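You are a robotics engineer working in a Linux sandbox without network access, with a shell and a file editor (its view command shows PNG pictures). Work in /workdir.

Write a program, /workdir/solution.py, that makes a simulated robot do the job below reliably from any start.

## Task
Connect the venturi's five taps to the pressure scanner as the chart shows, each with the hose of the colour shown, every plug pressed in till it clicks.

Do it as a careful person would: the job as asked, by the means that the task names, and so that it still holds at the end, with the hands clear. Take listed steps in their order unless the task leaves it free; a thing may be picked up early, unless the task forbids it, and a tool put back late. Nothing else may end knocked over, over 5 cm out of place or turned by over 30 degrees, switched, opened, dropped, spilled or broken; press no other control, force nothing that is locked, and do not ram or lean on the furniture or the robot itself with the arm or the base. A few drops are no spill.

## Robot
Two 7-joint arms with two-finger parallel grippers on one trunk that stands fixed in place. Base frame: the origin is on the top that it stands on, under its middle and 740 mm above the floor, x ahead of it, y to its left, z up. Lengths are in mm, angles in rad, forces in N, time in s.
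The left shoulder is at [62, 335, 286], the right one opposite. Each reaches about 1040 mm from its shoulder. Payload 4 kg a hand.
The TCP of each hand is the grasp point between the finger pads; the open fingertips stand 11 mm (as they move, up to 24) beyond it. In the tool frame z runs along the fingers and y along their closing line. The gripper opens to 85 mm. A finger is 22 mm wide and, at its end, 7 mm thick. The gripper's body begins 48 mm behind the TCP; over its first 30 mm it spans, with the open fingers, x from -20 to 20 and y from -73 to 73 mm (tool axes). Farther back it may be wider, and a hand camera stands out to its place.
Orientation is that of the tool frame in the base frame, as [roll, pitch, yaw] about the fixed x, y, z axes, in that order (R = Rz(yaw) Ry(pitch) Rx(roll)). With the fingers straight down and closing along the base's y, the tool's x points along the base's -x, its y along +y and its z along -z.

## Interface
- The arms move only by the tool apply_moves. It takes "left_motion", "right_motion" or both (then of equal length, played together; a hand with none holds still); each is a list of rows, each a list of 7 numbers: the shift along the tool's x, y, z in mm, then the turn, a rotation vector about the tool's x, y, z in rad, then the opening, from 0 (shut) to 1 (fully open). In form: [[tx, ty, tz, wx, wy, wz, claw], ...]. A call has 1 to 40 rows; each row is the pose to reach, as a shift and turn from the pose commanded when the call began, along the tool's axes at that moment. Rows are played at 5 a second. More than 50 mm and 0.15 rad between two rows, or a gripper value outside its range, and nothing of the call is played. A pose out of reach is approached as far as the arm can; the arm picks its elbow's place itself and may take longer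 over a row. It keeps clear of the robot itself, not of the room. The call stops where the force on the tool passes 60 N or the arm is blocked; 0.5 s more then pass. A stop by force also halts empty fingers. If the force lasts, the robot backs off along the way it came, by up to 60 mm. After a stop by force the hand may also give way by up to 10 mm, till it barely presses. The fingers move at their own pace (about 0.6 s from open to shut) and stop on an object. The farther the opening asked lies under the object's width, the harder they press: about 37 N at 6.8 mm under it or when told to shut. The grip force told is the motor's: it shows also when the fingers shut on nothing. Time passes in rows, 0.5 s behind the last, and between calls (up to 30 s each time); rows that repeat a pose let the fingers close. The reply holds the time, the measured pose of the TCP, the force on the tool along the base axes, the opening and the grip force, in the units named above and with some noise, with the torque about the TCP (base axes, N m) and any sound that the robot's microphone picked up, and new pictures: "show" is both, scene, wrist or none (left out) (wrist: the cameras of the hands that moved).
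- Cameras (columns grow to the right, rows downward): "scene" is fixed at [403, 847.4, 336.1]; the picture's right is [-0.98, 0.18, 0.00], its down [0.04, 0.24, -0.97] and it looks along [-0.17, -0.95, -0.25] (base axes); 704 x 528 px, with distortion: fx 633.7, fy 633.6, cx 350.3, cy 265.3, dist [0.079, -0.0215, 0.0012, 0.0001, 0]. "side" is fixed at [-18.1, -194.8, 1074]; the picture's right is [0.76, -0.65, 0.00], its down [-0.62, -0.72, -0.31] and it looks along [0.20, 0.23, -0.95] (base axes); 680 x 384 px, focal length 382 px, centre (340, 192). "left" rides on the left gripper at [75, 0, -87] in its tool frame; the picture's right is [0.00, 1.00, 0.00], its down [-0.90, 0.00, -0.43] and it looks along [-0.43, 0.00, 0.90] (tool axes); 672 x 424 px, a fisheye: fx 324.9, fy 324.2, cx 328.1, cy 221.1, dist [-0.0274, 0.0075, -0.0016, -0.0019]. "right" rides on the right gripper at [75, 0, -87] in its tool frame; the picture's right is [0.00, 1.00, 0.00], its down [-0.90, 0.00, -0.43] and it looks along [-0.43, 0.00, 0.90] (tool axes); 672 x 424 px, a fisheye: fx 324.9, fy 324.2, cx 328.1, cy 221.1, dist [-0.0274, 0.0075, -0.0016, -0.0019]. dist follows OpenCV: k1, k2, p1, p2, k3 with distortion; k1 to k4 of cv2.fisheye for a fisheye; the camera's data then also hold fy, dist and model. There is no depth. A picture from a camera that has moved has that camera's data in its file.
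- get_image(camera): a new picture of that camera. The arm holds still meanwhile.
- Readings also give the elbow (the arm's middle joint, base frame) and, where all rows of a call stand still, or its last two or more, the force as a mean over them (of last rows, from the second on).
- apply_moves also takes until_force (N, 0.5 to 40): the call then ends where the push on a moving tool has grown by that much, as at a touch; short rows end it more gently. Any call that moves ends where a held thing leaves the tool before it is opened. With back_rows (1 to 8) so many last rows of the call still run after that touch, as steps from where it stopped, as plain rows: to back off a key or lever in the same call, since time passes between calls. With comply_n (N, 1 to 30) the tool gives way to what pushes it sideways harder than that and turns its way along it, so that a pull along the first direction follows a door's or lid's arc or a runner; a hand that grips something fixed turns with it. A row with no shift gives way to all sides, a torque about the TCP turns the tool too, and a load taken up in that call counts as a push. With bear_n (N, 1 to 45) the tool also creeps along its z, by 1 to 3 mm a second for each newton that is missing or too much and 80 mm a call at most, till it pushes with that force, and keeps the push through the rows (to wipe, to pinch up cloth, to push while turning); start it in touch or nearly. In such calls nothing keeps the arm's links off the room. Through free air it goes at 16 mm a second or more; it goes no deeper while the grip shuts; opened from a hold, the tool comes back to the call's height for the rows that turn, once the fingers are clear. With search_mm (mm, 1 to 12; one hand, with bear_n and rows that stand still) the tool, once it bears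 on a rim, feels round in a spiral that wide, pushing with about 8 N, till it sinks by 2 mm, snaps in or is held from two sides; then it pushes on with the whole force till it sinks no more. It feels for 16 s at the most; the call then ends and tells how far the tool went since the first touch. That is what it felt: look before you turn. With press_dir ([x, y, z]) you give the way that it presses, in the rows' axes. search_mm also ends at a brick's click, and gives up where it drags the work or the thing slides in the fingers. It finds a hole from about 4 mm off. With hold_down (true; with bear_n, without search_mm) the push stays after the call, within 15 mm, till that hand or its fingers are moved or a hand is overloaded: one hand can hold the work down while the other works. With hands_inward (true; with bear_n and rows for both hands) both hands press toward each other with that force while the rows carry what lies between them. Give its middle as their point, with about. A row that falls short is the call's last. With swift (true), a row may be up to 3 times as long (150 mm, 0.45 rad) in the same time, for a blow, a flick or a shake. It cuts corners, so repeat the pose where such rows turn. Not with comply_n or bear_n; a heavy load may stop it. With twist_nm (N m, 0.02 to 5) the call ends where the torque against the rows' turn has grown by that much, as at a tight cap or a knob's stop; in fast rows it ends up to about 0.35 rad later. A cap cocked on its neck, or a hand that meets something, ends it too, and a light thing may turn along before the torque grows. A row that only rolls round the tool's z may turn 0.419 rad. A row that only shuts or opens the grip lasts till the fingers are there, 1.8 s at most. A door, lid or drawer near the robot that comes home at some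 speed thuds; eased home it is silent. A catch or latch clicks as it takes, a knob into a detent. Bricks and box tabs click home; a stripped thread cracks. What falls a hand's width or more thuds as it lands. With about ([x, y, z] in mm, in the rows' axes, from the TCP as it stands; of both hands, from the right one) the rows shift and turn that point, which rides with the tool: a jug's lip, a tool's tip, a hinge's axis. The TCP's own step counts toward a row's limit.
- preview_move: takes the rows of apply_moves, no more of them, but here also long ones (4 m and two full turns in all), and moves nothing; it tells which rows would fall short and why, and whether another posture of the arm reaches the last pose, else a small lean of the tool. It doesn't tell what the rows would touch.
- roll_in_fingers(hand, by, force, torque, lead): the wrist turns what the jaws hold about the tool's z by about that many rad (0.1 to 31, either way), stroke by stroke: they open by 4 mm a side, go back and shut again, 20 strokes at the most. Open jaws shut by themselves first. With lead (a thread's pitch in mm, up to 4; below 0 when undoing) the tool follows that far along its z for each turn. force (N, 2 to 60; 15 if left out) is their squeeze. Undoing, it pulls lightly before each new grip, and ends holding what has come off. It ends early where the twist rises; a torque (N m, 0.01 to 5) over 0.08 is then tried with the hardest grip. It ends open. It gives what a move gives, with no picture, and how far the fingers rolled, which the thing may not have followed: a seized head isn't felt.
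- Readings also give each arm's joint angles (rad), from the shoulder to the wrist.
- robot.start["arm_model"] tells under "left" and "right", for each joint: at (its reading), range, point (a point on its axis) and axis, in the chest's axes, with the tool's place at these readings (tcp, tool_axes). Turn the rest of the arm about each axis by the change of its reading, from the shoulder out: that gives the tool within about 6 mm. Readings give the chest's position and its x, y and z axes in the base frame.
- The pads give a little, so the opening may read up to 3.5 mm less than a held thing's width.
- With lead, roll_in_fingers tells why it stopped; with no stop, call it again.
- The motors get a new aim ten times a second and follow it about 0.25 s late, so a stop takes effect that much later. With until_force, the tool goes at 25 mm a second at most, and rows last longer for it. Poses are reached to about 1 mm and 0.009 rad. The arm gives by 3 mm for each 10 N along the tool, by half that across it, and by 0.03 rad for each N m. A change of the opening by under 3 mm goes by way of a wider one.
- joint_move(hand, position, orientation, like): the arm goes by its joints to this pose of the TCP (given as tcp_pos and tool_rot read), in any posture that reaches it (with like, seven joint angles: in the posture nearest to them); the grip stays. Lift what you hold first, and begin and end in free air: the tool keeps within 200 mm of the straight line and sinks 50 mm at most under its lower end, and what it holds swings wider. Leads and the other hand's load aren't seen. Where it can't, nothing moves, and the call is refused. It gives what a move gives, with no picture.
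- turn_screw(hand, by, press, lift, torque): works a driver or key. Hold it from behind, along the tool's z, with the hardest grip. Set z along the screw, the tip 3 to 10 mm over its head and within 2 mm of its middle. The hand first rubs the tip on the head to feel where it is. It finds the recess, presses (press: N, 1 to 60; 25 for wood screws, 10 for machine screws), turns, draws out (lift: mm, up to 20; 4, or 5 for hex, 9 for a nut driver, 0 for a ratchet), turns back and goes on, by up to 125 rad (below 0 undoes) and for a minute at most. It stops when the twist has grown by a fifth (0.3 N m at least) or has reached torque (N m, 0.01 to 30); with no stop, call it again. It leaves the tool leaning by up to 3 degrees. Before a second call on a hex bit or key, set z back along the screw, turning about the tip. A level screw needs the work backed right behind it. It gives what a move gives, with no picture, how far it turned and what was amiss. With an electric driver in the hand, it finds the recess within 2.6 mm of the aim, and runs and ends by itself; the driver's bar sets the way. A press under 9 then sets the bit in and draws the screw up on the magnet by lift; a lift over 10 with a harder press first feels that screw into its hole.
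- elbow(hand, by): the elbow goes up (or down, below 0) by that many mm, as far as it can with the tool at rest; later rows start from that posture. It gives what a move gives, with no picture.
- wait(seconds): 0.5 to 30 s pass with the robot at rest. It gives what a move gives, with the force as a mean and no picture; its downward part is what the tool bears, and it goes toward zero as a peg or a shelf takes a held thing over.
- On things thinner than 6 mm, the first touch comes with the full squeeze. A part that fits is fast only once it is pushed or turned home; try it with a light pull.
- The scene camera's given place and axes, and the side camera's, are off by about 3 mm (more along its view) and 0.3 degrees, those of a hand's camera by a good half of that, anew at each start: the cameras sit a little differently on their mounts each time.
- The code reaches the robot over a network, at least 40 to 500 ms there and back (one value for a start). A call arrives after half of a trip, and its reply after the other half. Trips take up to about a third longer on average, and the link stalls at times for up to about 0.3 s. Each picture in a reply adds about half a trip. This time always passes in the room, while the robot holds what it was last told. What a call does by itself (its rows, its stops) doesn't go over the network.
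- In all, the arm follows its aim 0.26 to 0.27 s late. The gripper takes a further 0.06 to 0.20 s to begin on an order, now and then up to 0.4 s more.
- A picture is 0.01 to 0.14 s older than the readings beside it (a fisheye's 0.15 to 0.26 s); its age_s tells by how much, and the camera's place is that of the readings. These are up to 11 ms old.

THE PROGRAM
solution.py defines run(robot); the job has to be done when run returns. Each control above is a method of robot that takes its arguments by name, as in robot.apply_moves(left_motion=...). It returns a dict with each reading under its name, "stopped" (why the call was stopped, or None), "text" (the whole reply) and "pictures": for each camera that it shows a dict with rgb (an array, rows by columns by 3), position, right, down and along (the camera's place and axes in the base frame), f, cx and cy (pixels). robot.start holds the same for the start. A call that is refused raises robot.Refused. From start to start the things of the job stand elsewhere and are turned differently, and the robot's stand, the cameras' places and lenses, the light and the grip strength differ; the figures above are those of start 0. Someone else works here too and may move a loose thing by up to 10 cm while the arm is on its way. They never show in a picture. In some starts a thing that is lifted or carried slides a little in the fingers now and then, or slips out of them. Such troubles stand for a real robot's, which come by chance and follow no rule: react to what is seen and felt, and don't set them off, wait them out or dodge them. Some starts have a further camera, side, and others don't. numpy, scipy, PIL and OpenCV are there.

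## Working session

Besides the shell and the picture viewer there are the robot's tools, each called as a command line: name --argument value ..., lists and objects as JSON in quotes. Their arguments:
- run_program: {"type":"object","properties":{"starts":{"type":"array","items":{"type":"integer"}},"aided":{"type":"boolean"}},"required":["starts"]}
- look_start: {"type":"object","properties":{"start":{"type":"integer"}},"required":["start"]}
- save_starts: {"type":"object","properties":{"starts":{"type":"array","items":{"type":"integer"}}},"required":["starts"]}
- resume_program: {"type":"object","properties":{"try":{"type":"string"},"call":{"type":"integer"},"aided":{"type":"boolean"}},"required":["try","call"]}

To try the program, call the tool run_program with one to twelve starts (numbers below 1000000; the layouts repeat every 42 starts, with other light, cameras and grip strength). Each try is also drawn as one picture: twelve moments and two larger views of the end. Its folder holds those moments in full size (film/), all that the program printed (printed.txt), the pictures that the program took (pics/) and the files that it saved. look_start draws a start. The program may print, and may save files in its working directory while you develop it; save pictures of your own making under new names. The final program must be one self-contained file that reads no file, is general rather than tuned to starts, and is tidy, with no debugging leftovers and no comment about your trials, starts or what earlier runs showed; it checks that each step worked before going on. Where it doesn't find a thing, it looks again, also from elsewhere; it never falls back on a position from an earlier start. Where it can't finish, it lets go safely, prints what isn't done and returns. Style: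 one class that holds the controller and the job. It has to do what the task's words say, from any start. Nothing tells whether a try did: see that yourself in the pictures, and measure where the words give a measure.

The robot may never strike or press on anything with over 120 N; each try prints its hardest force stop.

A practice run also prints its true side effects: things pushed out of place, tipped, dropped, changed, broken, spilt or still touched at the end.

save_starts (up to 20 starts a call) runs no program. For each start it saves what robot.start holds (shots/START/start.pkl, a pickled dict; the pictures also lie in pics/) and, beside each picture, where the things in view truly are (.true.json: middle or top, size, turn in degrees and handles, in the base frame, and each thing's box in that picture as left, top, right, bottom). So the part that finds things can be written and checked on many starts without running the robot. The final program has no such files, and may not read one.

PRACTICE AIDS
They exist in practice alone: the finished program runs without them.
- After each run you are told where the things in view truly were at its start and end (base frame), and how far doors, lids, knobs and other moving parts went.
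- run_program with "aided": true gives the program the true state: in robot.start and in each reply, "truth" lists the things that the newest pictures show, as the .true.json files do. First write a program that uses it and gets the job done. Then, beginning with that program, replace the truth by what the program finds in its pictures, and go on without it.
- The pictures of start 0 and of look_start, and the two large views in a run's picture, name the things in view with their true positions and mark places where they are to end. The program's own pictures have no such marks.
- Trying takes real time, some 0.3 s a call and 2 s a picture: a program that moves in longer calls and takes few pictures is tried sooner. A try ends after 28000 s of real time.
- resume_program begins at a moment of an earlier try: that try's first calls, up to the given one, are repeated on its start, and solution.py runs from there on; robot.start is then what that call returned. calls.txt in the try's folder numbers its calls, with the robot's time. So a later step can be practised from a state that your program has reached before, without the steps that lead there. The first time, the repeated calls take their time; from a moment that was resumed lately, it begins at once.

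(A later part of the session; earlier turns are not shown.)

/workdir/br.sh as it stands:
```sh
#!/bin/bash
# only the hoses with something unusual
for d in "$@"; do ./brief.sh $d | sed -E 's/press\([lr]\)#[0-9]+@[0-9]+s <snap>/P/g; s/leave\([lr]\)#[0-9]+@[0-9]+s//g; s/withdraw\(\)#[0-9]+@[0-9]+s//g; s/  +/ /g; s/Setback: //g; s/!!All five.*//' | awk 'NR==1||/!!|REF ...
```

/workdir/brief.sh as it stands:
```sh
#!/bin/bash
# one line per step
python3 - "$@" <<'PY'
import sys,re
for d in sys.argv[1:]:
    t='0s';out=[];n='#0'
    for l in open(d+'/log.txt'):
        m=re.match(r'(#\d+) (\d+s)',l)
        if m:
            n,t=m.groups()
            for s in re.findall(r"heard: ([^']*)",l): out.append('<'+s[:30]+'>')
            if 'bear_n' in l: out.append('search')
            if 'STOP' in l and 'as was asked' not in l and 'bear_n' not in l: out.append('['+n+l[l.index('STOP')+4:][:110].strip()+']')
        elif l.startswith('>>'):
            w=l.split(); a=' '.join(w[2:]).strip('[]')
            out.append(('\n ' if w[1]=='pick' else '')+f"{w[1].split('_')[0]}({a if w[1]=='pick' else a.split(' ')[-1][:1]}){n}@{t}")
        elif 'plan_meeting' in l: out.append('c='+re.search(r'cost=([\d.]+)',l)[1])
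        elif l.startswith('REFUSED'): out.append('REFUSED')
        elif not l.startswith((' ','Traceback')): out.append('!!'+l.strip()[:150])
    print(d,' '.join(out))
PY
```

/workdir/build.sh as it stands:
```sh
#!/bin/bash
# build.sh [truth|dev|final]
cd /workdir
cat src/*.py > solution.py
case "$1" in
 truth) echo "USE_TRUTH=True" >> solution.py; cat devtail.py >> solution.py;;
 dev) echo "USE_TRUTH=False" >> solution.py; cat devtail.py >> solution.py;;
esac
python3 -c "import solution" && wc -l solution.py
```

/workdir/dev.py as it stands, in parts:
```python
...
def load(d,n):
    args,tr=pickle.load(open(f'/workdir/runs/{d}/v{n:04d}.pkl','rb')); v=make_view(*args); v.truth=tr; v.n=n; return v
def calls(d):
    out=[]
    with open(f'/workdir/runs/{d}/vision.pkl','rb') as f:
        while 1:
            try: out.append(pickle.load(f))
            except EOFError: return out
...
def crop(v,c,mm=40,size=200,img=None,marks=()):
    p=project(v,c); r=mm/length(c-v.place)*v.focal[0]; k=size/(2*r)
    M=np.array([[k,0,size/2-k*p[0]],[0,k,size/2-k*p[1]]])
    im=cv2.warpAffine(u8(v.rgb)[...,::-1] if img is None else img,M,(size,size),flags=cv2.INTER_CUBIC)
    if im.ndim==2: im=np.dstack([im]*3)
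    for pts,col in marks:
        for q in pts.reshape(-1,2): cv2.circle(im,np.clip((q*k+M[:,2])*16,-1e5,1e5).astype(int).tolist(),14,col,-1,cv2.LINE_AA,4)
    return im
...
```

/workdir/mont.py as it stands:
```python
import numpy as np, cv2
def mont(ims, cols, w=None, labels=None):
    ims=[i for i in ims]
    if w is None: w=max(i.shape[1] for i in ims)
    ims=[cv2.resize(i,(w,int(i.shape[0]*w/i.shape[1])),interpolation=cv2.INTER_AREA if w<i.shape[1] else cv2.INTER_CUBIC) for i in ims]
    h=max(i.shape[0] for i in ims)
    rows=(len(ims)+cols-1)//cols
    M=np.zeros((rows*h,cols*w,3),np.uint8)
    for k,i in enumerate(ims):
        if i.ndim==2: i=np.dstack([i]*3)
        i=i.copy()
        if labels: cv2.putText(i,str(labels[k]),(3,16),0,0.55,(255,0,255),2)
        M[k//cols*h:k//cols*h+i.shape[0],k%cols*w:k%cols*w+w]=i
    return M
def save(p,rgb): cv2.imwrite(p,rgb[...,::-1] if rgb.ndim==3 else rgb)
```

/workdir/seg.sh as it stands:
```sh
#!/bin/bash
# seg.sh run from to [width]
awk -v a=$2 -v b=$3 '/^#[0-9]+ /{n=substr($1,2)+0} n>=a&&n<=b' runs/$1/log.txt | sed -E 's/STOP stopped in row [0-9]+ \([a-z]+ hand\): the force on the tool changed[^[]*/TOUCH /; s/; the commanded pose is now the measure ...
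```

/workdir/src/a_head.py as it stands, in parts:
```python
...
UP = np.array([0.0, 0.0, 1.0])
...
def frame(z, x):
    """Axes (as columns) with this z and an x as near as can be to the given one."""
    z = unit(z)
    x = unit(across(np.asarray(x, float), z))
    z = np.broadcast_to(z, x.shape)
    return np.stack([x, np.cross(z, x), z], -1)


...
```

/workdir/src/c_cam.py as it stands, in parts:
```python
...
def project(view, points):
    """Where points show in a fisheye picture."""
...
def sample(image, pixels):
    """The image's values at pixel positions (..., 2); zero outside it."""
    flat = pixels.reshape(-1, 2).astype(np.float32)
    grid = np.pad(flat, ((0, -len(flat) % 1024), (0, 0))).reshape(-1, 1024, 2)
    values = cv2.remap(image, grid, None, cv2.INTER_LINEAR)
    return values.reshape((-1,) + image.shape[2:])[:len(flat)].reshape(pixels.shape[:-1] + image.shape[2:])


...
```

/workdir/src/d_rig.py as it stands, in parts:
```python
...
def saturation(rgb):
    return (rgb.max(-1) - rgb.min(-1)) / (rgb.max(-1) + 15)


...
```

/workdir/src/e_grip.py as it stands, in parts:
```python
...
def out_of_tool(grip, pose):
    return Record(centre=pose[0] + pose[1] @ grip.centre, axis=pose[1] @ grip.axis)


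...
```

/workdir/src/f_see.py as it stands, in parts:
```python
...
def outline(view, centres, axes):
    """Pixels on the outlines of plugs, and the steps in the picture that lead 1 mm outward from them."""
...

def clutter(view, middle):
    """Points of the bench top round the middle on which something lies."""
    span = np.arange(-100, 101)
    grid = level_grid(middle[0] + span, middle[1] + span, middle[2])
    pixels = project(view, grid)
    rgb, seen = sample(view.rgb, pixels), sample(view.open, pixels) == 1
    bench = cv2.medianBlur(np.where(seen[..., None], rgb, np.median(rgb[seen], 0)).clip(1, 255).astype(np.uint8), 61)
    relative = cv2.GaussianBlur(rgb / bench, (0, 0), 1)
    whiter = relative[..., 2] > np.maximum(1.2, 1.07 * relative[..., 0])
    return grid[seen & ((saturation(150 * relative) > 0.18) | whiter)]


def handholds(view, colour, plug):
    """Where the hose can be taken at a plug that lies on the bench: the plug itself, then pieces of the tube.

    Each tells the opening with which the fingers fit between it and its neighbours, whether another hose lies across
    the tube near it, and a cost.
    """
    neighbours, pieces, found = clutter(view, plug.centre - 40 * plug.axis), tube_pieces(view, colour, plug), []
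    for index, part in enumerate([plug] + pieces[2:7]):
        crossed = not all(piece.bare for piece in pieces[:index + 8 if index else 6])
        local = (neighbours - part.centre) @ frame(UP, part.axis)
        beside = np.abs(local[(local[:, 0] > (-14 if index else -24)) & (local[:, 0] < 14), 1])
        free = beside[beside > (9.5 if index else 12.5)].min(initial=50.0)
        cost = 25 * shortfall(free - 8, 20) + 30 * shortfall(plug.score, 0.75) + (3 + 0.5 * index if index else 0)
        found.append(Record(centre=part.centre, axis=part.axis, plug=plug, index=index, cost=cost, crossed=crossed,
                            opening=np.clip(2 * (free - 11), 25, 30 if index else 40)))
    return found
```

run_program --starts '[168,169,173,175,176,177,180,183,188,191,194,195]'

```text
start 168: the program ran to its end; ended at 805 s after 392 calls; force stops 0; side effects: none; picture: runs/027_start168/film.png
truly, at the start (base frame, mm): red pressure hose middle [180.0, -68.0, 9.0]; red hose plug middle [63.0, -62.0, 8.0], turned -80.0 degrees; red hose plug middle [287.0, -23.0, 8.0], turned -80.0 degrees; yellow pressure hose middle [197.0, -320.0, 4.0]; yellow hose plug middle [102.0, -252.0, 8.0], turned -113.0 degrees; yellow hose plug middle [312.0, -340.0, 8.0], turned -113.0 degrees; green pressure hose middle [260.0, -43.0, 4.0]; green hose plug middle [152.0, 2.0, 8.0], turned -99.0 degrees; green hose plug middle [377.0, -35.0, 8.0], turned -99.0 degrees; blue pressure hose middle [280.0, -181.0, 4.0]; blue hose plug middle [162.0, -183.0, 8.0], turned -76.0 degrees; blue hose plug middle [383.0, -127.0, 8.0], turned -76.0 degrees; white pressure hose middle [294.0, -114.0, 4.0]; white hose plug middle [177.0, -103.0, 8.0], turned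 -82.0 degrees; white hose plug middle [403.0, -72.0, 8.0], turned -82.0 degrees; hose chart middle [532.0, 223.0, 133.0], turned -86.0 degrees
truly, at the end (base frame, mm): red pressure hose middle [283.0, 310.0, 98.0]; red hose plug middle [325.0, 265.0, 55.0], turned 3.0 degrees; red hose plug middle [205.0, 320.0, 57.0], turned -5.0 degrees; yellow pressure hose middle [275.0, 221.0, 104.0]; yellow hose plug middle [325.0, 155.0, 55.0], turned 104.0 degrees; yellow hose plug middle [205.0, 265.0, 57.0], turned 56.0 degrees; green pressure hose middle [277.0, 257.0, 107.0]; green hose plug middle [205.0, 210.0, 57.0], turned 32.0 degrees; green hose plug middle [325.0, 320.0, 55.0], turned -29.0 degrees; blue pressure hose middle [254.0, 108.0, 113.0]; blue hose plug middle [205.0, 155.0, 57.0], turned -88.0 degrees; blue hose plug middle [325.0, 100.0, 55.0], turned 172.0 degrees; white pressure hose middle [249.0, 168.0, 98.0]; white hose plug middle [325.0, 210.0, 55.0], turned 166.0 degrees; white hose plug middle [205.0, 100.0, 57.0], turned 156.0 degrees; cell thumb nut middle [325.0, 665.0, 8.0], turned -90.0 degrees

start 169: the program ran to its end; ended at 717 s after 354 calls; force stops 0; side effects: none; picture: runs/027_start169/film.png
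truly, at the start (base frame, mm): red pressure hose middle [287.0, -234.0, 4.0]; red hose plug middle [172.0, -211.0, 8.0], turned -88.0 degrees; red hose plug middle [400.0, -203.0, 8.0], turned -88.0 degrees; yellow pressure hose middle [320.0, -331.0, 4.0]; yellow hose plug middle [207.0, -301.0, 8.0], turned -92.0 degrees; yellow hose plug middle [435.0, -309.0, 8.0], turned -93.0 degrees; green pressure hose middle [234.0, -85.0, 4.0]; green hose plug middle [117.0, -77.0, 8.0], turned -80.0 degrees; green hose plug middle [342.0, -39.0, 8.0], turned -80.0 degrees; blue pressure hose middle [194.0, -295.0, 4.0]; blue hose plug middle [94.0, -234.0, 8.0], turned -108.0 degrees; blue hose plug middle [311.0, -304.0, 8.0], turned -108.0 degrees; white pressure hose middle [352.0, -194.0, 4.0]; white hose plug middle [243.0, -177.0, 8.0], turned -87.0 degrees; white hose plug middle [471.0, -167.0, 8.0], turned -87.0 degrees; hose chart middle [564.0, 106.0, 133.0], turned -92.0 degrees
truly, at the end (base frame, mm): red pressure hose middle [306.0, 219.0, 104.0]; red hose plug middle [255.0, 270.0, 57.0], turned -54.0 degrees; red hose plug middle [375.0, 215.0, 55.0], turned -151.0 degrees; yellow pressure hose middle [318.0, 173.0, 106.0]; yellow hose plug middle [375.0, 105.0, 55.0], turned 100.0 degrees; yellow hose plug middle [255.0, 215.0, 57.0], turned 140.0 degrees; green pressure hose middle [324.0, 200.0, 108.0]; green hose plug middle [255.0, 160.0, 57.0], turned -76.0 degrees; green hose plug middle [375.0, 270.0, 55.0], turned -96.0 degrees; blue pressure hose middle [306.0, 61.0, 106.0]; blue hose plug middle [254.0, 105.0, 57.0], turned -7.0 degrees; blue hose plug middle [375.0, 49.0, 55.0], turned -154.0 degrees; white pressure hose middle [320.0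, 88.0, 101.0]; white hose plug middle [255.0, 50.0, 57.0], turned -102.0 degrees; white hose plug middle [375.0, 159.0, 55.0], turned -95.0 degrees; cell thumb nut middle [310.0, 615.0, 8.0], turned -90.0 degrees

start 173: the program ran to its end; ended at 741 s after 338 calls; force stops 0; side effects: none; picture: runs/027_start173/film.png
truly, at the start (base frame, mm): red pressure hose middle [187.0, -124.0, 5.0]; red hose plug middle [70.0, -109.0, 8.0], turned -83.0 degrees; red hose plug middle [296.0, -84.0, 8.0], turned -82.0 degrees; yellow pressure hose middle [323.0, -371.0, 4.0]; yellow hose plug middle [211.0, -339.0, 8.0], turned -93.0 degrees; yellow hose plug middle [438.0, -351.0, 8.0], turned -93.0 degrees; green pressure hose middle [294.0, -104.0, 4.0]; green hose plug middle [186.0, -57.0, 8.0], turned -100.0 degrees; green hose plug middle [411.0, -97.0, 8.0], turned -100.0 degrees; blue pressure hose middle [292.0, -312.0, 4.0]; blue hose plug middle [178.0, -283.0, 8.0], turned -91.0 degrees; blue hose plug middle [406.0, -287.0, 8.0], turned -91.0 degrees; white pressure hose middle [177.0, -208.0, 4.0]; white hose plug middle [71.0, -160.0, 8.0], turned -101.0 degrees; white hose plug middle [294.0, -204.0, 8.0], turned -101.0 degrees; hose chart middle [553.0, 193.0, 133.0], turned -89.0 degrees
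truly, at the end (base frame, mm): red pressure hose middle [306.0, 218.0, 102.0]; red hose plug middle [255.0, 270.0, 57.0], turned -62.0 degrees; red hose plug middle [375.0, 215.0, 55.0], turned -145.0 degrees; yellow pressure hose middle [330.0, 173.0, 106.0]; yellow hose plug middle [375.0, 105.0, 55.0], turned 32.0 degrees; yellow hose plug middle [255.0, 215.0, 57.0], turned 38.0 degrees; green pressure hose middle [327.0, 207.0, 109.0]; green hose plug middle [255.0, 160.0, 57.0], turned 28.0 degrees; green hose plug middle [375.0, 270.0, 55.0], turned -15.0 degrees; blue pressure hose middle [305.0, 62.0, 114.0]; blue hose plug middle [255.0, 105.0, 57.0], turned -87.0 degrees; blue hose plug middle [375.0, 50.0, 55.0], turned 147.0 degrees; white pressure hose middle [300.0, 119.0, 101.0]; white hose plug middle [375.0, 160.0, 55.0], turned 159.0 degrees; white hose plug middle [255.0, 50.0, 57.0], turned 136.0 degrees

start 175: the program ran to its end; ended at 853 s after 350 calls; force stops 0; side effects: none; picture: runs/027_start175/film.png
truly, at the start (base frame, mm): red pressure hose middle [195.0, -195.0, 4.0]; red hose plug middle [79.0, -174.0, 8.0], turned -87.0 degrees; red hose plug middle [307.0, -162.0, 8.0], turned -87.0 degrees; yellow pressure hose middle [345.0, -263.0, 4.0]; yellow hose plug middle [230.0, -280.0, 8.0], turned -69.0 degrees; yellow hose plug middle [442.0, -196.0, 8.0], turned -68.0 degrees; green pressure hose middle [291.0, -45.0, 4.0]; green hose plug middle [176.0, -22.0, 8.0], turned -88.0 degrees; green hose plug middle [404.0, -13.0, 8.0], turned -88.0 degrees; blue pressure hose middle [250.0, -241.0, 4.0]; blue hose plug middle [136.0, -219.0, 8.0], turned -90.0 degrees; blue hose plug middle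 [365.0, -220.0, 8.0], turned -90.0 degrees; white pressure hose middle [355.0, -65.0, 7.0]; white hose plug middle [250.0, -14.0, 8.0], turned -102.0 degrees; white hose plug middle [473.0, -64.0, 8.0], turned -103.0 degrees; venturi logbook middle [578.0, -290.0, 7.0], turned -177.0 degrees
truly, at the end (base frame, mm): red pressure hose middle [251.0, 286.0, 98.0]; red hose plug middle [205.0, 320.0, 57.0], turned 166.0 degrees; red hose plug middle [325.0, 265.0, 55.0], turned 102.0 degrees; yellow pressure hose middle [266.0, 223.0, 103.0]; yellow hose plug middle [325.0, 155.0, 55.0], turned 122.0 degrees; yellow hose plug middle [205.0, 265.0, 57.0], turned 150.0 degrees; green pressure hose middle [278.0, 257.0, 105.0]; green hose plug middle [205.0, 210.0, 57.0], turned 35.0 degrees; green hose plug middle [325.0, 320.0, 55.0], turned -18.0 degrees; blue pressure hose middle [266.0, 113.0, 110.0]; blue hose plug middle [205.0, 155.0, 57.0], turned -89.0 degrees; blue hose plug middle [325.0, 100.0, 55.0], turned 138.0 degrees; white pressure hose middle [248.0, 170.0, 96.0]; white hose plug middle [325.0, 210.0, 55.0], turned 144.0 degrees; white hose plug middle [205.0, 101.0, 57.0], turned 163.0 degrees; hose chart middle [487.0, 237.0, 133.0], turned -92.0 degrees

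start 176: the program ran to its end; ended at 873 s after 416 calls; force stops 0; side effects: none; picture: runs/027_start176/film.png
truly, at the start (base frame, mm): red pressure hose middle [247.0, -166.0, 4.0]; red hose plug middle [131.0, -148.0, 8.0], turned -86.0 degrees; red hose plug middle [358.0, -131.0, 8.0], turned -86.0 degrees; yellow pressure hose middle [255.0, -320.0, 4.0]; yellow hose plug middle [160.0, -253.0, 8.0], turned -112.0 degrees; yellow hose plug middle [371.0, -338.0, 8.0], turned -112.0 degrees; green pressure hose middle [303.0, -57.0, 4.0]; green hose plug middle [187.0, -40.0, 8.0], turned -85.0 degrees; green hose plug middle [414.0, -20.0, 8.0], turned -85.0 degrees; blue pressure hose middle [155.0, -253.0, 4.0]; blue hose plug middle [42.0, -223.0, 8.0], turned -92.0 degrees; blue hose plug middle [270.0, -230.0, 8.0], turned -92.0 degrees; white pressure hose middle [365.0, -127.0, 4.0]; white hose plug middle [248.0, -128.0, 8.0], turned -76.0 degrees; white hose plug middle [469.0, -74.0, 8.0], turned -76.0 degrees; venturi logbook middle [578.0, -290.0, 7.0], turned -177.0 degrees
truly, at the end (base frame, mm): red pressure hose middle [280.0, 316.0, 102.0]; red hose plug middle [325.0, 265.0, 55.0], turned 48.0 degrees; red hose plug middle [205.0, 320.0, 57.0], turned 12.0 degrees; yellow pressure hose middle [262.0, 207.0, 104.0]; yellow hose plug middle [205.0, 265.0, 57.0], turned -61.0 degrees; yellow hose plug middle [325.0, 155.0, 55.0], turned 137.0 degrees; green pressure hose middle [276.0, 258.0, 107.0]; green hose plug middle [205.0, 210.0, 57.0], turned 33.0 degrees; green hose plug middle [325.0, 320.0, 55.0], turned -43.0 degrees; blue pressure hose middle [251.0, 108.0, 100.0]; blue hose plug middle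 [205.0, 155.0, 57.0], turned -131.0 degrees; blue hose plug middle [325.0, 100.0, 55.0], turned 166.0 degrees; white pressure hose middle [259.0, 172.0, 100.0]; white hose plug middle [325.0, 210.0, 55.0], turned 52.0 degrees; white hose plug middle [205.0, 100.0, 57.0], turned 98.0 degrees; cell thumb nut middle [325.0, 665.0, 8.0], turned -90.0 degrees

start 177: the program ran to its end; ended at 884 s after 361 calls; force stops 0; side effects: none; picture: runs/027_start177/film.png
truly, at the start (base frame, mm): red pressure hose middle [375.0, -227.0, 4.0]; red hose plug middle [260.0, -230.0, 8.0], turned -76.0 degrees; red hose plug middle [482.0, -176.0, 8.0], turned -77.0 degrees; yellow pressure hose middle [305.0, -370.0, 4.0]; yellow hose plug middle [189.0, -388.0, 8.0], turned -68.0 degrees; yellow hose plug middle [401.0, -304.0, 8.0], turned -68.0 degrees; green pressure hose middle [209.0, -50.0, 4.0]; green hose plug middle [98.0, -12.0, 8.0], turned -95.0 degrees; green hose plug middle [325.0, -34.0, 8.0], turned -95.0 degrees; blue pressure hose middle [288.0, -283.0, 4.0]; blue hose plug middle [175.0, -251.0, 8.0], turned -92.0 degrees; blue hose plug middle [403.0, -261.0, 8.0], turned -92.0 degrees; white pressure hose middle [265.0, -184.0, 4.0]; white hose plug middle [151.0, -157.0, 8.0], turned -90.0 degrees; white hose plug middle [379.0, -157.0, 8.0], turned -90.0 degrees; hose chart middle [563.0, 198.0, 133.0], turned -94.0 degrees
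truly, at the end (base frame, mm): red pressure hose middle [311.0, 223.0, 106.0]; red hose plug middle [255.0, 270.0, 57.0], turned -51.0 degrees; red hose plug middle [375.0, 215.0, 55.0], turned -153.0 degrees; yellow pressure hose middle [329.0, 171.0, 107.0]; yellow hose plug middle [375.0, 105.0, 55.0], turned -1.0 degrees; yellow hose plug middle [255.0, 215.0, 57.0], turned 58.0 degrees; green pressure hose middle [317.0, 214.0, 113.0]; green hose plug middle [375.0, 270.0, 55.0], turned -52.0 degrees; green hose plug middle [255.0, 160.0, 57.0], turned 132.0 degrees; blue pressure hose middle [307.0, 60.0, 113.0]; blue hose plug middle [255.0, 105.0, 57.0], turned -84.0 degrees; blue hose plug middle [375.0, 50.0, 55.0], turned 146.0 degrees; white pressure hose middle [323.0, 88.0, 104.0]; white hose plug middle [255.0, 50.0, 57.0], turned -101.0 degrees; white hose plug middle [375.0, 160.0, 55.0], turned -98.0 degrees; cell thumb nut middle [310.0, 615.0, 8.0], turned -90.0 degrees

start 180: the program ran to its end; ended at 771 s after 369 calls; force stops 0; side effects: none; picture: runs/027_start180/film.png
truly, at the start (base frame, mm): red pressure hose middle [344.0, -188.0, 4.0]; red hose plug middle [229.0, -164.0, 8.0], turned -89.0 degrees; red hose plug middle [457.0, -158.0, 8.0], turned -89.0 degrees; yellow pressure hose middle [320.0, -267.0, 4.0]; yellow hose plug middle [204.0, -251.0, 8.0], turned -85.0 degrees; yellow hose plug middle [431.0, -230.0, 8.0], turned -85.0 degrees; green pressure hose middle [210.0, -11.0, 4.0]; green hose plug middle [99.0, 26.0, 8.0], turned -95.0 degrees; green hose plug middle [326.0, 6.0, 8.0], turned -95.0 degrees; blue pressure hose middle [214.0, -220.0, 4.0]; blue hose plug middle [105.0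, -183.0, 8.0], turned -102.0 degrees; blue hose plug middle [328.0, -228.0, 8.0], turned -102.0 degrees; white pressure hose middle [285.0, -70.0, 5.0]; white hose plug middle [186.0, -9.0, 8.0], turned -110.0 degrees; white hose plug middle [401.0, -75.0, 8.0], turned -105.0 degrees; hose chart middle [537.0, 98.0, 133.0], turned -91.0 degrees
truly, at the end (base frame, mm): red pressure hose middle [280.0, 315.0, 97.0]; red hose plug middle [325.0, 265.0, 55.0], turned 44.0 degrees; red hose plug middle [205.0, 320.0, 57.0], turned 20.0 degrees; yellow pressure hose middle [266.0, 223.0, 103.0]; yellow hose plug middle [325.0, 155.0, 55.0], turned 122.0 degrees; yellow hose plug middle [205.0, 265.0, 57.0], turned 151.0 degrees; green pressure hose middle [264.0, 265.0, 113.0]; green hose plug middle [325.0, 320.0, 55.0], turned 84.0 degrees; green hose plug middle [205.0, 210.0, 57.0], turned -83.0 degrees; blue pressure hose middle [268.0, 115.0, 113.0]; blue hose plug middle [205.0, 155.0, 57.0], turned -93.0 degrees; blue hose plug middle [325.0, 100.0, 55.0], turned -166.0 degrees; white pressure hose middle [249.0, 167.0, 95.0]; white hose plug middle [325.0, 210.0, 55.0], turned 167.0 degrees; white hose plug middle [205.0, 100.0, 57.0], turned 156.0 degrees; cell thumb nut middle [325.0, 665.0, 8.0], turned -90.0 degrees

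start 183: the program ran to its end; ended at 881 s after 386 calls; force stops 0; side effects: none; picture: runs/027_start183/film.png
truly, at the start (base frame, mm): red pressure hose middle [325.0, -99.0, 12.0]; red hose plug middle [234.0, -25.0, 8.0], turned -117.0 degrees; red hose plug middle [438.0, -129.0, 8.0], turned -119.0 degrees; yellow pressure hose middle [195.0, -288.0, 4.0]; yellow hose plug middle [82.0, -257.0, 8.0], turned -93.0 degrees; yellow hose plug middle [310.0, -267.0, 8.0], turned -93.0 degrees; green pressure hose middle [190.0, -41.0, 4.0]; green hose plug middle [84.0, 10.0, 8.0], turned -102.0 degrees; green hose plug middle [307.0, -39.0, 8.0], turned -103.0 degrees; blue pressure hose middle [265.0, -182.0, 4.0]; blue hose plug middle [148.0, -190.0, 8.0], turned -73.0 degrees; blue hose plug middle [365.0, -122.0, 8.0], turned -73.0 degrees; white pressure hose middle [280.0, -89.0, 4.0]; white hose plug middle [163.0, -97.0, 8.0], turned -73.0 degrees; white hose plug middle [381.0, -30.0, 8.0], turned -73.0 degrees; venturi logbook middle [578.0, -290.0, 7.0], turned -177.0 degrees
truly, at the end (base frame, mm): red pressure hose middle [255.0, 266.0, 99.0]; red hose plug middle [205.0, 320.0, 57.0], turned -99.0 degrees; red hose plug middle [325.0, 265.0, 55.0], turned -150.0 degrees; yellow pressure hose middle [276.0, 224.0, 105.0]; yellow hose plug middle [325.0, 155.0, 55.0], turned 81.0 degrees; yellow hose plug middle [205.0, 265.0, 57.0], turned 71.0 degrees; green pressure hose middle [252.0, 278.0, 106.0]; green hose plug middle [325.0, 320.0, 55.0], turned 174.0 degrees; green hose plug middle [205.0, 210.0, 57.0], turned 103.0 degrees; blue pressure hose middle [255.0, 112.0, 113.0]; blue hose plug middle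 [205.0, 156.0, 57.0], turned -83.0 degrees; blue hose plug middle [325.0, 100.0, 55.0], turned 151.0 degrees; white pressure hose middle [249.0, 168.0, 99.0]; white hose plug middle [325.0, 210.0, 55.0], turned 168.0 degrees; white hose plug middle [205.0, 100.0, 57.0], turned 155.0 degrees; cell thumb nut middle [325.0, 665.0, 8.0], turned -90.0 degrees

start 188: the program ran to its end; ended at 812 s after 332 calls; force stops 0; side effects: none; picture: runs/027_start188/film.png
truly, at the start (base frame, mm): red pressure hose middle [208.0, -83.0, 17.0]; red hose plug middle [92.0, -84.0, 8.0], turned -81.0 degrees; red hose plug middle [319.0, -57.0, 8.0], turned -87.0 degrees; yellow pressure hose middle [230.0, -305.0, 4.0]; yellow hose plug middle [141.0, -228.0, 8.0], turned -118.0 degrees; yellow hose plug middle [343.0, -334.0, 8.0], turned -118.0 degrees; green pressure hose middle [380.0, -88.0, 4.0]; green hose plug middle [264.0, -74.0, 8.0], turned -83.0 degrees; green hose plug middle [490.0, -47.0, 8.0], turned -83.0 degrees; blue pressure hose middle [310.0, -238.0, 4.0]; blue hose plug middle [197.0, -207.0, 8.0], turned -92.0 degrees; blue hose plug middle [425.0, -215.0, 8.0], turned -92.0 degrees; white pressure hose middle [249.0, -152.0, 4.0]; white hose plug middle [152.0, -86.0, 8.0], turned -110.0 degrees; white hose plug middle [365.0, -167.0, 8.0], turned -111.0 degrees; venturi logbook middle [628.0, -340.0, 7.0], turned -177.0 degrees
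truly, at the end (base frame, mm): red pressure hose middle [310.0, 230.0, 112.0]; red hose plug middle [255.0, 270.0, 57.0], turned -33.0 degrees; red hose plug middle [375.0, 215.0, 55.0], turned -167.0 degrees; yellow pressure hose middle [323.0, 167.0, 111.0]; yellow hose plug middle [255.0, 215.0, 57.0], turned -43.0 degrees; yellow hose plug middle [375.0, 105.0, 55.0], turned 136.0 degrees; green pressure hose middle [325.0, 208.0, 112.0]; green hose plug middle [255.0, 160.0, 57.0], turned 30.0 degrees; green hose plug middle [375.0, 270.0, 55.0], turned -29.0 degrees; blue pressure hose middle [304.0, 60.0, 112.0]; blue hose plug middle [255.0, 105.0, 57.0], turned -92.0 degrees; blue hose plug middle [375.0, 50.0, 55.0], turned 161.0 degrees; white pressure hose middle [331.0, 94.0, 89.0]; white hose plug middle [255.0, 50.0, 57.0], turned -5.0 degrees; white hose plug middle [375.0, 160.0, 55.0], turned -31.0 degrees; cell thumb nut middle [375.0, 615.0, 8.0], turned -90.0 degrees

start 191: the program ran to its end; ended at 842 s after 382 calls; force stops 0; side effects: none; picture: runs/027_start191/film.png
truly, at the start (base frame, mm): red pressure hose middle [424.0, -98.0, 4.0]; red hose plug middle [335.0, -21.0, 8.0], turned -117.0 degrees; red hose plug middle [537.0, -126.0, 8.0], turned -117.0 degrees; yellow pressure hose middle [257.0, -340.0, 4.0]; yellow hose plug middle [144.0, -313.0, 8.0], turned -90.0 degrees; yellow hose plug middle [372.0, -314.0, 8.0], turned -90.0 degrees; green pressure hose middle [227.0, -87.0, 4.0]; green hose plug middle [115.0, -55.0, 8.0], turned -93.0 degrees; green hose plug middle [343.0, -66.0, 8.0], turned -93.0 degrees; blue pressure hose middle [331.0, -262.0, 4.0]; blue hose plug middle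 [213.0, -267.0, 8.0], turned -74.0 degrees; blue hose plug middle [433.0, -206.0, 8.0], turned -74.0 degrees; white pressure hose middle [188.0, -192.0, 4.0]; white hose plug middle [79.0, -151.0, 8.0], turned -97.0 degrees; white hose plug middle [305.0, -179.0, 8.0], turned -97.0 degrees; hose chart middle [576.0, 142.0, 133.0], turned -96.0 degrees
truly, at the end (base frame, mm): red pressure hose middle [311.0, 217.0, 105.0]; red hose plug middle [375.0, 215.0, 55.0], turned -124.0 degrees; red hose plug middle [255.0, 270.0, 57.0], turned -16.0 degrees; yellow pressure hose middle [328.0, 172.0, 107.0]; yellow hose plug middle [375.0, 105.0, 55.0], turned 16.0 degrees; yellow hose plug middle [255.0, 215.0, 57.0], turned 67.0 degrees; green pressure hose middle [323.0, 201.0, 109.0]; green hose plug middle [255.0, 160.0, 57.0], turned -76.0 degrees; green hose plug middle [375.0, 270.0, 55.0], turned -99.0 degrees; blue pressure hose middle [304.0, 59.0, 111.0]; blue hose plug middle [255.0, 105.0, 57.0], turned -89.0 degrees; blue hose plug middle [375.0, 50.0, 55.0], turned 160.0 degrees; white pressure hose middle [331.0, 91.0, 97.0]; white hose plug middle [255.0, 50.0, 57.0], turned -5.0 degrees; white hose plug middle [375.0, 159.0, 55.0], turned -29.0 degrees; cell thumb nut middle [310.0, 615.0, 8.0], turned -90.0 degrees

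start 194: the program ran to its end; ended at 753 s after 335 calls; force stops 0; side effects: none; picture: runs/027_start194/film.png
truly, at the start (base frame, mm): red pressure hose middle [221.0, -84.0, 6.0]; red hose plug middle [111.0, -34.0, 8.0], turned -102.0 degrees; red hose plug middle [334.0, -78.0, 8.0], turned -100.0 degrees; yellow pressure hose middle [230.0, -325.0, 4.0]; yellow hose plug middle [139.0, -251.0, 8.0], turned -116.0 degrees; yellow hose plug middle [344.0, -350.0, 8.0], turned -116.0 degrees; green pressure hose middle [350.0, -122.0, 13.0]; green hose plug middle [237.0, -102.0, 8.0], turned -87.0 degrees; green hose plug middle [465.0, -88.0, 8.0], turned -87.0 degrees; blue pressure hose middle [317.0, -235.0, 4.0]; blue hose plug middle [200.0, -223.0, 8.0], turned -82.0 degrees; blue hose plug middle [426.0, -193.0, 8.0], turned -82.0 degrees; white pressure hose middle [283.0, -180.0, 4.0]; white hose plug middle [166.0, -180.0, 8.0], turned -77.0 degrees; white hose plug middle [388.0, -129.0, 8.0], turned -77.0 degrees; hose chart middle [564.0, 173.0, 133.0], turned -83.0 degrees
truly, at the end (base frame, mm): red pressure hose middle [308.0, 241.0, 120.0]; red hose plug middle [255.0, 270.0, 57.0], turned -38.0 degrees; red hose plug middle [375.0, 215.0, 55.0], turned 147.0 degrees; yellow pressure hose middle [320.0, 160.0, 109.0]; yellow hose plug middle [255.0, 215.0, 57.0], turned -53.0 degrees; yellow hose plug middle [375.0, 105.0, 55.0], turned 138.0 degrees; green pressure hose middle [328.0, 206.0, 107.0]; green hose plug middle [255.0, 160.0, 57.0], turned 44.0 degrees; green hose plug middle [375.0, 270.0, 55.0], turned -38.0 degrees; blue pressure hose middle [303.0, 58.0, 113.0]; blue hose plug middle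 [255.0, 105.0, 57.0], turned -89.0 degrees; blue hose plug middle [375.0, 50.0, 55.0], turned 174.0 degrees; white pressure hose middle [324.0, 92.0, 104.0]; white hose plug middle [255.0, 50.0, 57.0], turned -46.0 degrees; white hose plug middle [375.0, 160.0, 55.0], turned -123.0 degrees; cell thumb nut middle [375.0, 615.0, 8.0], turned -90.0 degrees

start 195: the program ran to its end; ended at 746 s after 331 calls; force stops 0; side effects: none; picture: runs/027_start195/film.png
truly, at the start (base frame, mm): red pressure hose middle [378.0, -139.0, 4.0]; red hose plug middle [283.0, -69.0, 8.0], turned -113.0 degrees; red hose plug middle [493.0, -159.0, 8.0], turned -114.0 degrees; yellow pressure hose middle [256.0, -331.0, 4.0]; yellow hose plug middle [144.0, -297.0, 8.0], turned -94.0 degrees; yellow hose plug middle [371.0, -312.0, 8.0], turned -94.0 degrees; green pressure hose middle [206.0, -110.0, 4.0]; green hose plug middle [112.0, -40.0, 8.0], turned -114.0 degrees; green hose plug middle [321.0, -130.0, 8.0], turned -113.0 degrees; blue pressure hose middle [358.0, -252.0, 4.0]; blue hose plug middle [241.0, -250.0, 8.0], turned -78.0 degrees; blue hose plug middle [464.0, -201.0, 8.0], turned -78.0 degrees; white pressure hose middle [329.0, -81.0, 16.0]; white hose plug middle [215.0, -90.0, 8.0], turned 85.0 degrees; white hose plug middle [428.0, -137.0, 8.0], turned 71.0 degrees; hose chart middle [584.0, 198.0, 133.0], turned -92.0 degrees
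truly, at the end (base frame, mm): red pressure hose middle [305.0, 221.0, 109.0]; red hose plug middle [255.0, 270.0, 57.0], turned -55.0 degrees; red hose plug middle [375.0, 215.0, 55.0], turned -157.0 degrees; yellow pressure hose middle [310.0, 153.0, 108.0]; yellow hose plug middle [255.0, 215.0, 57.0], turned -62.0 degrees; yellow hose plug middle [375.0, 105.0, 55.0], turned 142.0 degrees; green pressure hose middle [323.0, 200.0, 109.0]; green hose plug middle [255.0, 160.0, 57.0], turned -77.0 degrees; green hose plug middle [375.0, 270.0, 55.0], turned -108.0 degrees; blue pressure hose middle [304.0, 59.0, 111.0]; blue hose plug middle [255.0, 105.0, 57.0], turned -92.0 degrees; blue hose plug middle [375.0, 50.0, 55.0], turned 163.0 degrees; white pressure hose middle [303.0, 119.0, 104.0]; white hose plug middle [255.0, 50.0, 57.0], turned 84.0 degrees; white hose plug middle [375.0, 160.0, 55.0], turned 168.0 degrees
```

```bash
cd /workdir; ./br.sh runs/027_start* | cut -c1-600; grep -c "All five" runs/027_*/log.txt | tr '\n' ' '
```

```text
runs/027_start168 
runs/027_start169 
runs/027_start173 
runs/027_start175 
runs/027_start176 
 pick(yellow)#162@372s !!the hose no longer lies free where it was seen 
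runs/027_start177 
 pick(blue)#288@695s take(r)#303@740s c=4.88 plug(b)#319@768s P press(r)#327@786s search <snap> search check()#344@843s plugged()#344@843s 
runs/027_start180 
runs/027_start183 
runs/027_start188 
runs/027_start191 
runs/027_start194 
runs/027_start195 
runs/027_start168/log.txt:1 runs/027_start169/log.txt:1 runs/027_start173/log.txt:1 runs/027_start175/log.txt:1 runs/027_start176/log.txt:1 runs/027_start177/log.txt:1 runs/027_start180/log.txt:1 runs/027_start183/log.txt:1 runs/027_start188/log.txt:1 runs/027_start191/log.txt:1 runs/027_start194/log.txt:1 runs/027_start195/log.txt:1 
```

```bash
cd /workdir && ./seg.sh 027_start176 162 190 250 | grep -v "joint\|wait" | head -20; echo; ./seg.sh 027_start177 327 343 210
```

```text
 = read_chart [[457. 236. 0.] 0.00 {red:[0 1] yellow:[1 3] green:[2 0] blue:[3 4] white:[4 2]}] 
 = rate_grips [2.7, 2.2, 3.0, 6.3, 1.8, 0.0, 1.0, 7.2]
>> pick [yellow]
 = lying_plugs [{centre=[ 164.77 -255.26 7.97] axis=[-0.93 0.37 -0. ] score=0.80} {centre=[ 366.08 -335.33 7.98] axis=[ 0.93 -0.37 0. ] score=0.78}] 
 = plan_pick {hold={centre=[ 366.08 -335.33 7.98] axis=[ 0.93 -0.37 0. ] index=0 cost=0.00 crossed=False opening=40.00} hand=left grip={centre=[ 1.03 0. 21.69] axis=[0.91 0. 0.41]} lean=[0. 0. 1.] costs=[6.65 6.59 6.58 6.61 6.65 7.88 7.85 8.42 7.95]}
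 = plug_near {centre=[ 365.94 -335.52 7.71] axis=[ 0.93 -0.37 0. ] score=0.76} 
#173 404s apply l [ 356.2 -331.3 87.1] F[ 0. 0. -1.] w84.9 
 = plug_near {centre=[ 365.23 -335.27 7.16] axis=[ 0.93 -0.37 0. ] score=0.77} 
Setback: the hose no longer lies free where it was seen
>> withdraw []
#175 407s apply l [ 357.5 -331.1 249.8] F[-0. 0. -0.] w84.9 
>> pick [yellow]
 = lying_plugs [{centre=[ 165.02 -254.69 7.97] axis=[-0.93 0.38 -0. ] score=0.78} {centre=[ 366.09 -334.7 7.97] axis=[ 0.93 -0.37 -0. ] score=0.75}] 
 = plan_pick {hold={centre=[ 366.09 -334.7 7.97] axis=[ 0.93 -0.37 -0. ] index=0 cost=4.00 crossed=False opening=40.00} hand=left grip={centre=[ 1.03 0. 21.69] axis=[0.91 0. 0.41]} lean=[0. 0. 1.] costs=[10.65 10.59 10.59 10.62 10.66 11.91 11.89 12.4
 = plug_near {centre=[ 365.13 -336.87 7.81] axis=[ 0.93 -0.37 0. ] score=0.80} 
#187 432s apply l [ 356.2 -334.6 86.9] F[-0. 0. 1.] w84.9 
 = plug_near {centre=[ 365.4 -335.37 7.36] axis=[ 0.93 -0.37 0. ] score=0.77} 
#189 434s apply l [ 355.5 -331.4 51.8] F[-0. -0. 1.] w40.0 
#190 436s apply l [ 356.4 -332.9 27.2] F[ 1. -0. 0.] w40.0 {'until_force': 8} 

#327 786s apply l [380. 45.5 80.2] F[-1. 2. 2.] w15.4 {'until_force': 15} TOUCH ['heard: snap']
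 = height_of 0.21 
 = press_in True 
>> press_in [blue right]
 = held_plug {centre=[-0.96 0.27 24.98] axis=[ 0.71 -0.01 0.7 ] score=0.79} 
#329 788s apply r [233.9 102.8 96.6] F[0. 0. 0.] w16.1 
#330 791s apply r [234.1 103.2 91.5] F[-0. -1. 1.] w16.1 {'until_force': 6} TOUCH 
 = height_of 11.72 
#331 795s apply r [232.5 104.3 84.9] F[1. 1. 1.] w16.1 {'bear_n': 16} STOP stopped in row 10 (right hand): it sank and bears again, or is held from two sides ['the right tool went since the first touch: [-1.4, 
 = height_of 5.41 
#332 799s apply r [232.7 104.9 84.6] F[ 1. -0. 0.] w16.1 {'until_force': 15} TOUCH 
#333 804s apply r [233.2 105.2 82.3] F[-1. -3. 24.] w16.1 {'until_force': 26} 
#334 805s apply r [236.8 103.6 92.8] F[-1. 0. -0.] w16.1 
 = held_plug {centre=[-1.79 0.24 25.48] axis=[ 0.68 -0.01 0.73] score=0.76} 
#336 807s apply r [239.1 105.5 96.7] F[-1. -0. 0.] w16.1 
#337 811s apply r [238.2 105.2 85.6] F[-1. 1. 0.] w16.1 {'until_force': 6} TOUCH 
 = height_of 5.05 
#338 826s apply r [238.7 104.4 78.5] F[-1. 2. 0.] w16.1 {'bear_n': 16} STOP stopped in row 10 (right hand): it sank and bears again, or is held from two sides ['the right tool went since the first touch: [0.5, 
 = height_of -1.55 
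 = press_in True 
>> leave_plug [blue left]
#339 828s apply l [380. 45.5 80.2] F[ 0. 0. -1.] w30.2 
#340 833s apply l [411.7 13.5 139.8] F[ 0. 1. -0.] w30.2 {'until_force': 5} 
>> leave_plug [blue right]
#341 835s apply r [238.7 104.3 78.6] F[-0. -0. -0.] w30.2 
#342 840s apply r [193.4 103.1 138.7] F[-0. 1. -0.] w30.2 {'until_force': 5} 
>> withdraw []
#343 842s apply l [411.8 12.8 232.9] F[ 0. -0. -0.] w30.2 r [193.9 102.7 249.3] F[-0. -1. -1.] w30.2 ['left hand out of reach, approached as far as the arm can: row 6 (row 6: joint 6 at its end (1 is at the sho
```

```bash
cd /workdir && cat > e26.py <<'E'
from dev import *
d='027_start176'; c=[c for c in calls(d) if c[0]=='plug_near' and c[1][0][1]==174][0]
v=load(d,174); pts=clutter(v,c[2].centre-40*c[2].axis)
print([round(h.cost,1) for h in handholds(v,'yellow',c[2])])
ims=[crop(v,c[2].centre,70,380),crop(v,c[2].centre,70,380,marks=[(project(v,pts),(255,0,255))])]
d='027_start177'
for c in calls(d):
    if c[0]=='held_plug' and c[1][0][1]>315: print(c[1][0][1],c[2].centre,c[2].axis,round(c[2].score,2))
    if c[0]=='held_plug' and c[1][0][1] in (328,335):
        v=load(d,c[1][0][1]); p=out_of_tool(c[2],v.tools[v.hand]); ims.append(crop(v,p.centre,32,380,marks=[(outline(v,p.centre[None],p.axis[None])[0],(255,0,255))]))
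    if c[0]=='adjust_rows': print(c[2][0],c[2][1])
cv2.imwrite('tmp/a.png',np.hstack(ims))
E
python3 e26.py; grep -h "height_of" runs/027_start177/log.txt | sed -E 's/.*\[(.).*-> ([-0-9.]+).*/\1\2/' | tr '\n' ' '
```

```text
[np.float64(14.7), np.float64(3.5), np.float64(4.0), np.float64(4.5), np.float64(5.0), np.float64(5.5)]
[[255.2  159.75  50.07   0.1 ]
 [375.19 159.86  48.39   0.07]] {'left': array([ 0.7 ,  1.5 ,  1.94,  0.  ,  0.  , -0.  ]), 'right': array([-0.56, -1.34, -0.5 ,  0.  , -0.  ,  0.  ])}
320 [ 5.06 -0.32 19.76] [ 0.61 -0.02  0.79] 0.87
321 [-0.4   0.15 24.19] [ 0.7  -0.01  0.72] 0.78
324 [ 5.42 -0.3  19.05] [ 0.58 -0.02  0.81] 0.83
328 [-0.96  0.27 24.98] [ 0.71 -0.01  0.7 ] 0.79
335 [-1.79  0.24 25.48] [ 0.68 -0.01  0.73] 0.76
l5.38 l5.38 l0.19 r5.61 r5.61 r-0.12 l5.56 l5.56 l0.16 r5.70 r5.70 r-0.16 r5.06 r5.06 r-0.59 l6.10 l6.10 l0.70 l5.18 l5.18 l-0.10 r5.64 r5.64 r-0.40 l5.59 l5.59 l0.21 r11.72 r5.41 r5.05 r-1.55 
```

View /workdir/tmp/a.png

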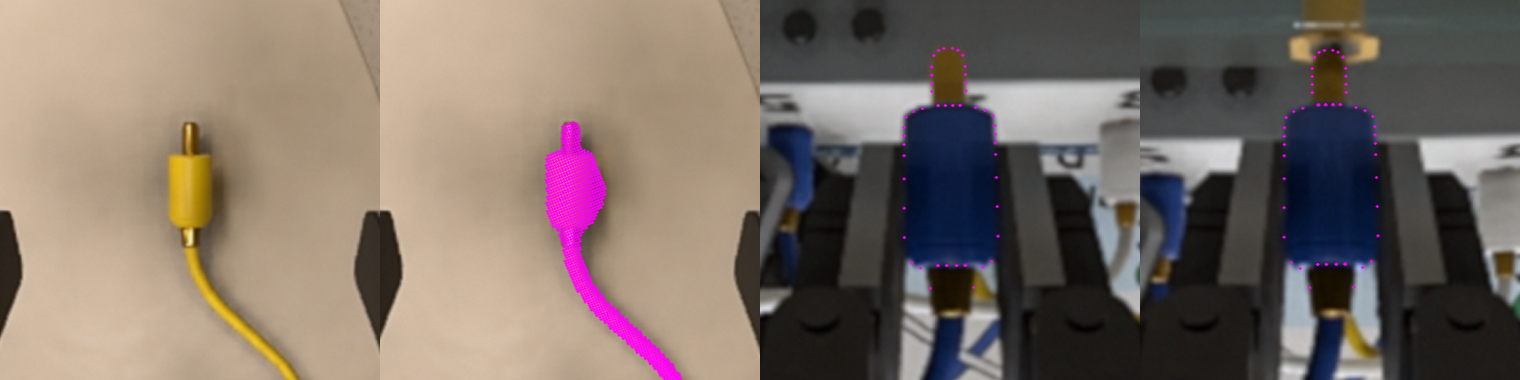

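```bash
cd /workdir && cat > e27.py <<'E'
from dev import *
import os
src=open('src/f_see.py').read(); a=src.index('def clutter'); b=src.index('def handholds')
def costs(v,col,pl):
    out=[]
    for t in (0.18,0.24):
        exec(src[a:b].replace('0.18',str(t)),globals()); out.append(handholds(v,col,pl)[0].cost)
    return out
ims=[];lab=[];n=0
for d in sorted(os.listdir('runs')):
    if d[:3] not in ('018','022','026','027'): continue
    for c in calls(d):
        pls=[c[2]] if c[0]=='plug_near' and c[2] else c[2] if c[0]=='lying_plugs' else []
        if not pls: continue
        v=load(d,c[1][0][1])
        for pl in pls:
            k=costs(v,c[1][1],pl); n+=1
            if abs(k[0]-k[1])>4: ims.append(crop(v,pl.centre,45,150)); lab.append(f'{d[9:]} {k[0]:.0f}>{k[1]:.0f}')
print(n,len(ims))
cv2.imwrite('tmp/a.png',mont(ims[:20],10,150,lab[:20]))
E
timeout 550 python3 e27.py
```

```text
997 0Traceback (most recent call last):
  File "/workdir/e27.py", line 20, in <module>
    cv2.imwrite('tmp/a.png',mont(ims[:20],10,150,lab[:20]))
                            ~~~~^^^^^^^^^^^^^^^^^^^^^^^^^^
  File "/workdir/mont.py", line 6, in mont
    h=max(i.shape[0] for i in ims)
ValueError: max() iterable argument is empty
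```

View /workdir/tmp/a.png

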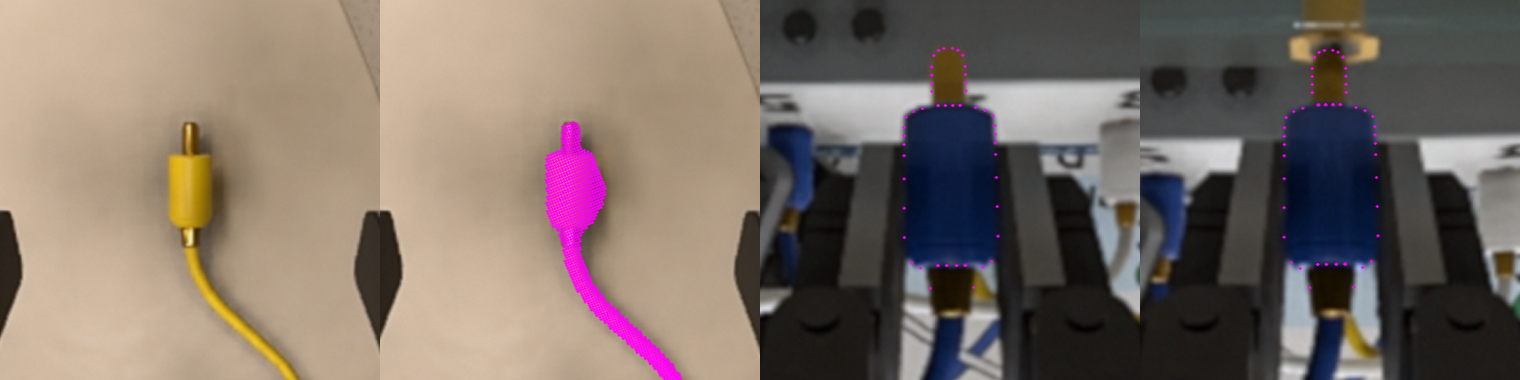

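```bash
cd /workdir && cat > e28.py <<'E'
from dev import *
d='027_start176'; c=[c for c in calls(d) if c[0]=='plug_near' and c[1][0][1]==174][0]
v=load(d,174); pl=c[2]; pts=clutter(v,pl.centre-40*pl.axis)
loc=(pts-pl.centre)@frame(UP,pl.axis); m=(loc[:,0]>-24)&(loc[:,0]<14)&(np.abs(loc[:,1])>12.5)
print(m.sum(), np.abs(loc[m,1]).max())
s=np.sign(loc[m,1][0]); line=pl.centre+np.outer(np.arange(6,30,2),s*frame(UP,pl.axis)[:,1])
rgb=sample(v.rgb,project(v,line)); print(np.c_[np.arange(6,30,2),rgb,saturation(150*rgb/rgb[-1])])
E
python3 e28.py; grep -n "0.18" src/f_see.py
```

```text
2 12.840557260037325
[[  6.   131.86  98.88   8.95   0.81]
 [  8.    93.58  70.43  23.26   0.56]
 [ 10.    75.83  58.19  30.84   0.36]
 [ 12.    88.85  70.67  44.64   0.26]
 [ 14.   115.26  95.28  70.7    0.14]
 [ 16.   130.13 110.46  88.1    0.06]
 [ 18.   139.42 119.32  96.67   0.04]
 [ 20.   146.47 126.41 102.57   0.03]
 [ 22.   150.32 131.77 107.46   0.02]
 [ 24.   154.14 135.25 110.72   0.01]
 [ 26.   158.82 139.49 114.62   0.01]
 [ 28.   164.73 145.38 119.83   0.  ]]
18:BRASS = (0.75, 0.56, 0.18)
233:    return grid[seen & ((saturation(150 * relative) > 0.18) | whiter)]
```

```bash
cd /workdir && sed -i 's/(9.5 if index else 12.5)/(9.5 if index else 13.5)/' src/f_see.py && python3 e26.py | head -1 && ./build.sh final && cp solution.py old/final028.py && cp -r src old/src028 && tail -18 solution.py && grep -c "pickle\|truth\|DEV" solution.py
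```

```text
[np.float64(0.0), np.float64(3.5), np.float64(4.0), np.float64(4.5), np.float64(5.0), np.float64(5.5)]
1614 solution.py
            colour = min(waiting, key=failures.get)
            self.connect(colour)
            failures[colour] += colour not in self.done
            if len(self.done) == len(COLOURS) or self.latched < 2 * len(self.done):
                self.attempt(self.check_plugs)

    def run(self):
        if any(self.attempt(self.survey) for _ in range(3)):
            self.attempt(self.connect_all)
        if self.attempt(self.empty_hands):
            for hand in HANDS:
                self.attempt(self.park, hand)
        undone = [c for c in COLOURS if c not in self.done]
        print("Not connected: " + ", ".join(undone) if undone else "All five hoses are connected.")


def run(robot):
    HoseJob(robot).run()
0
```

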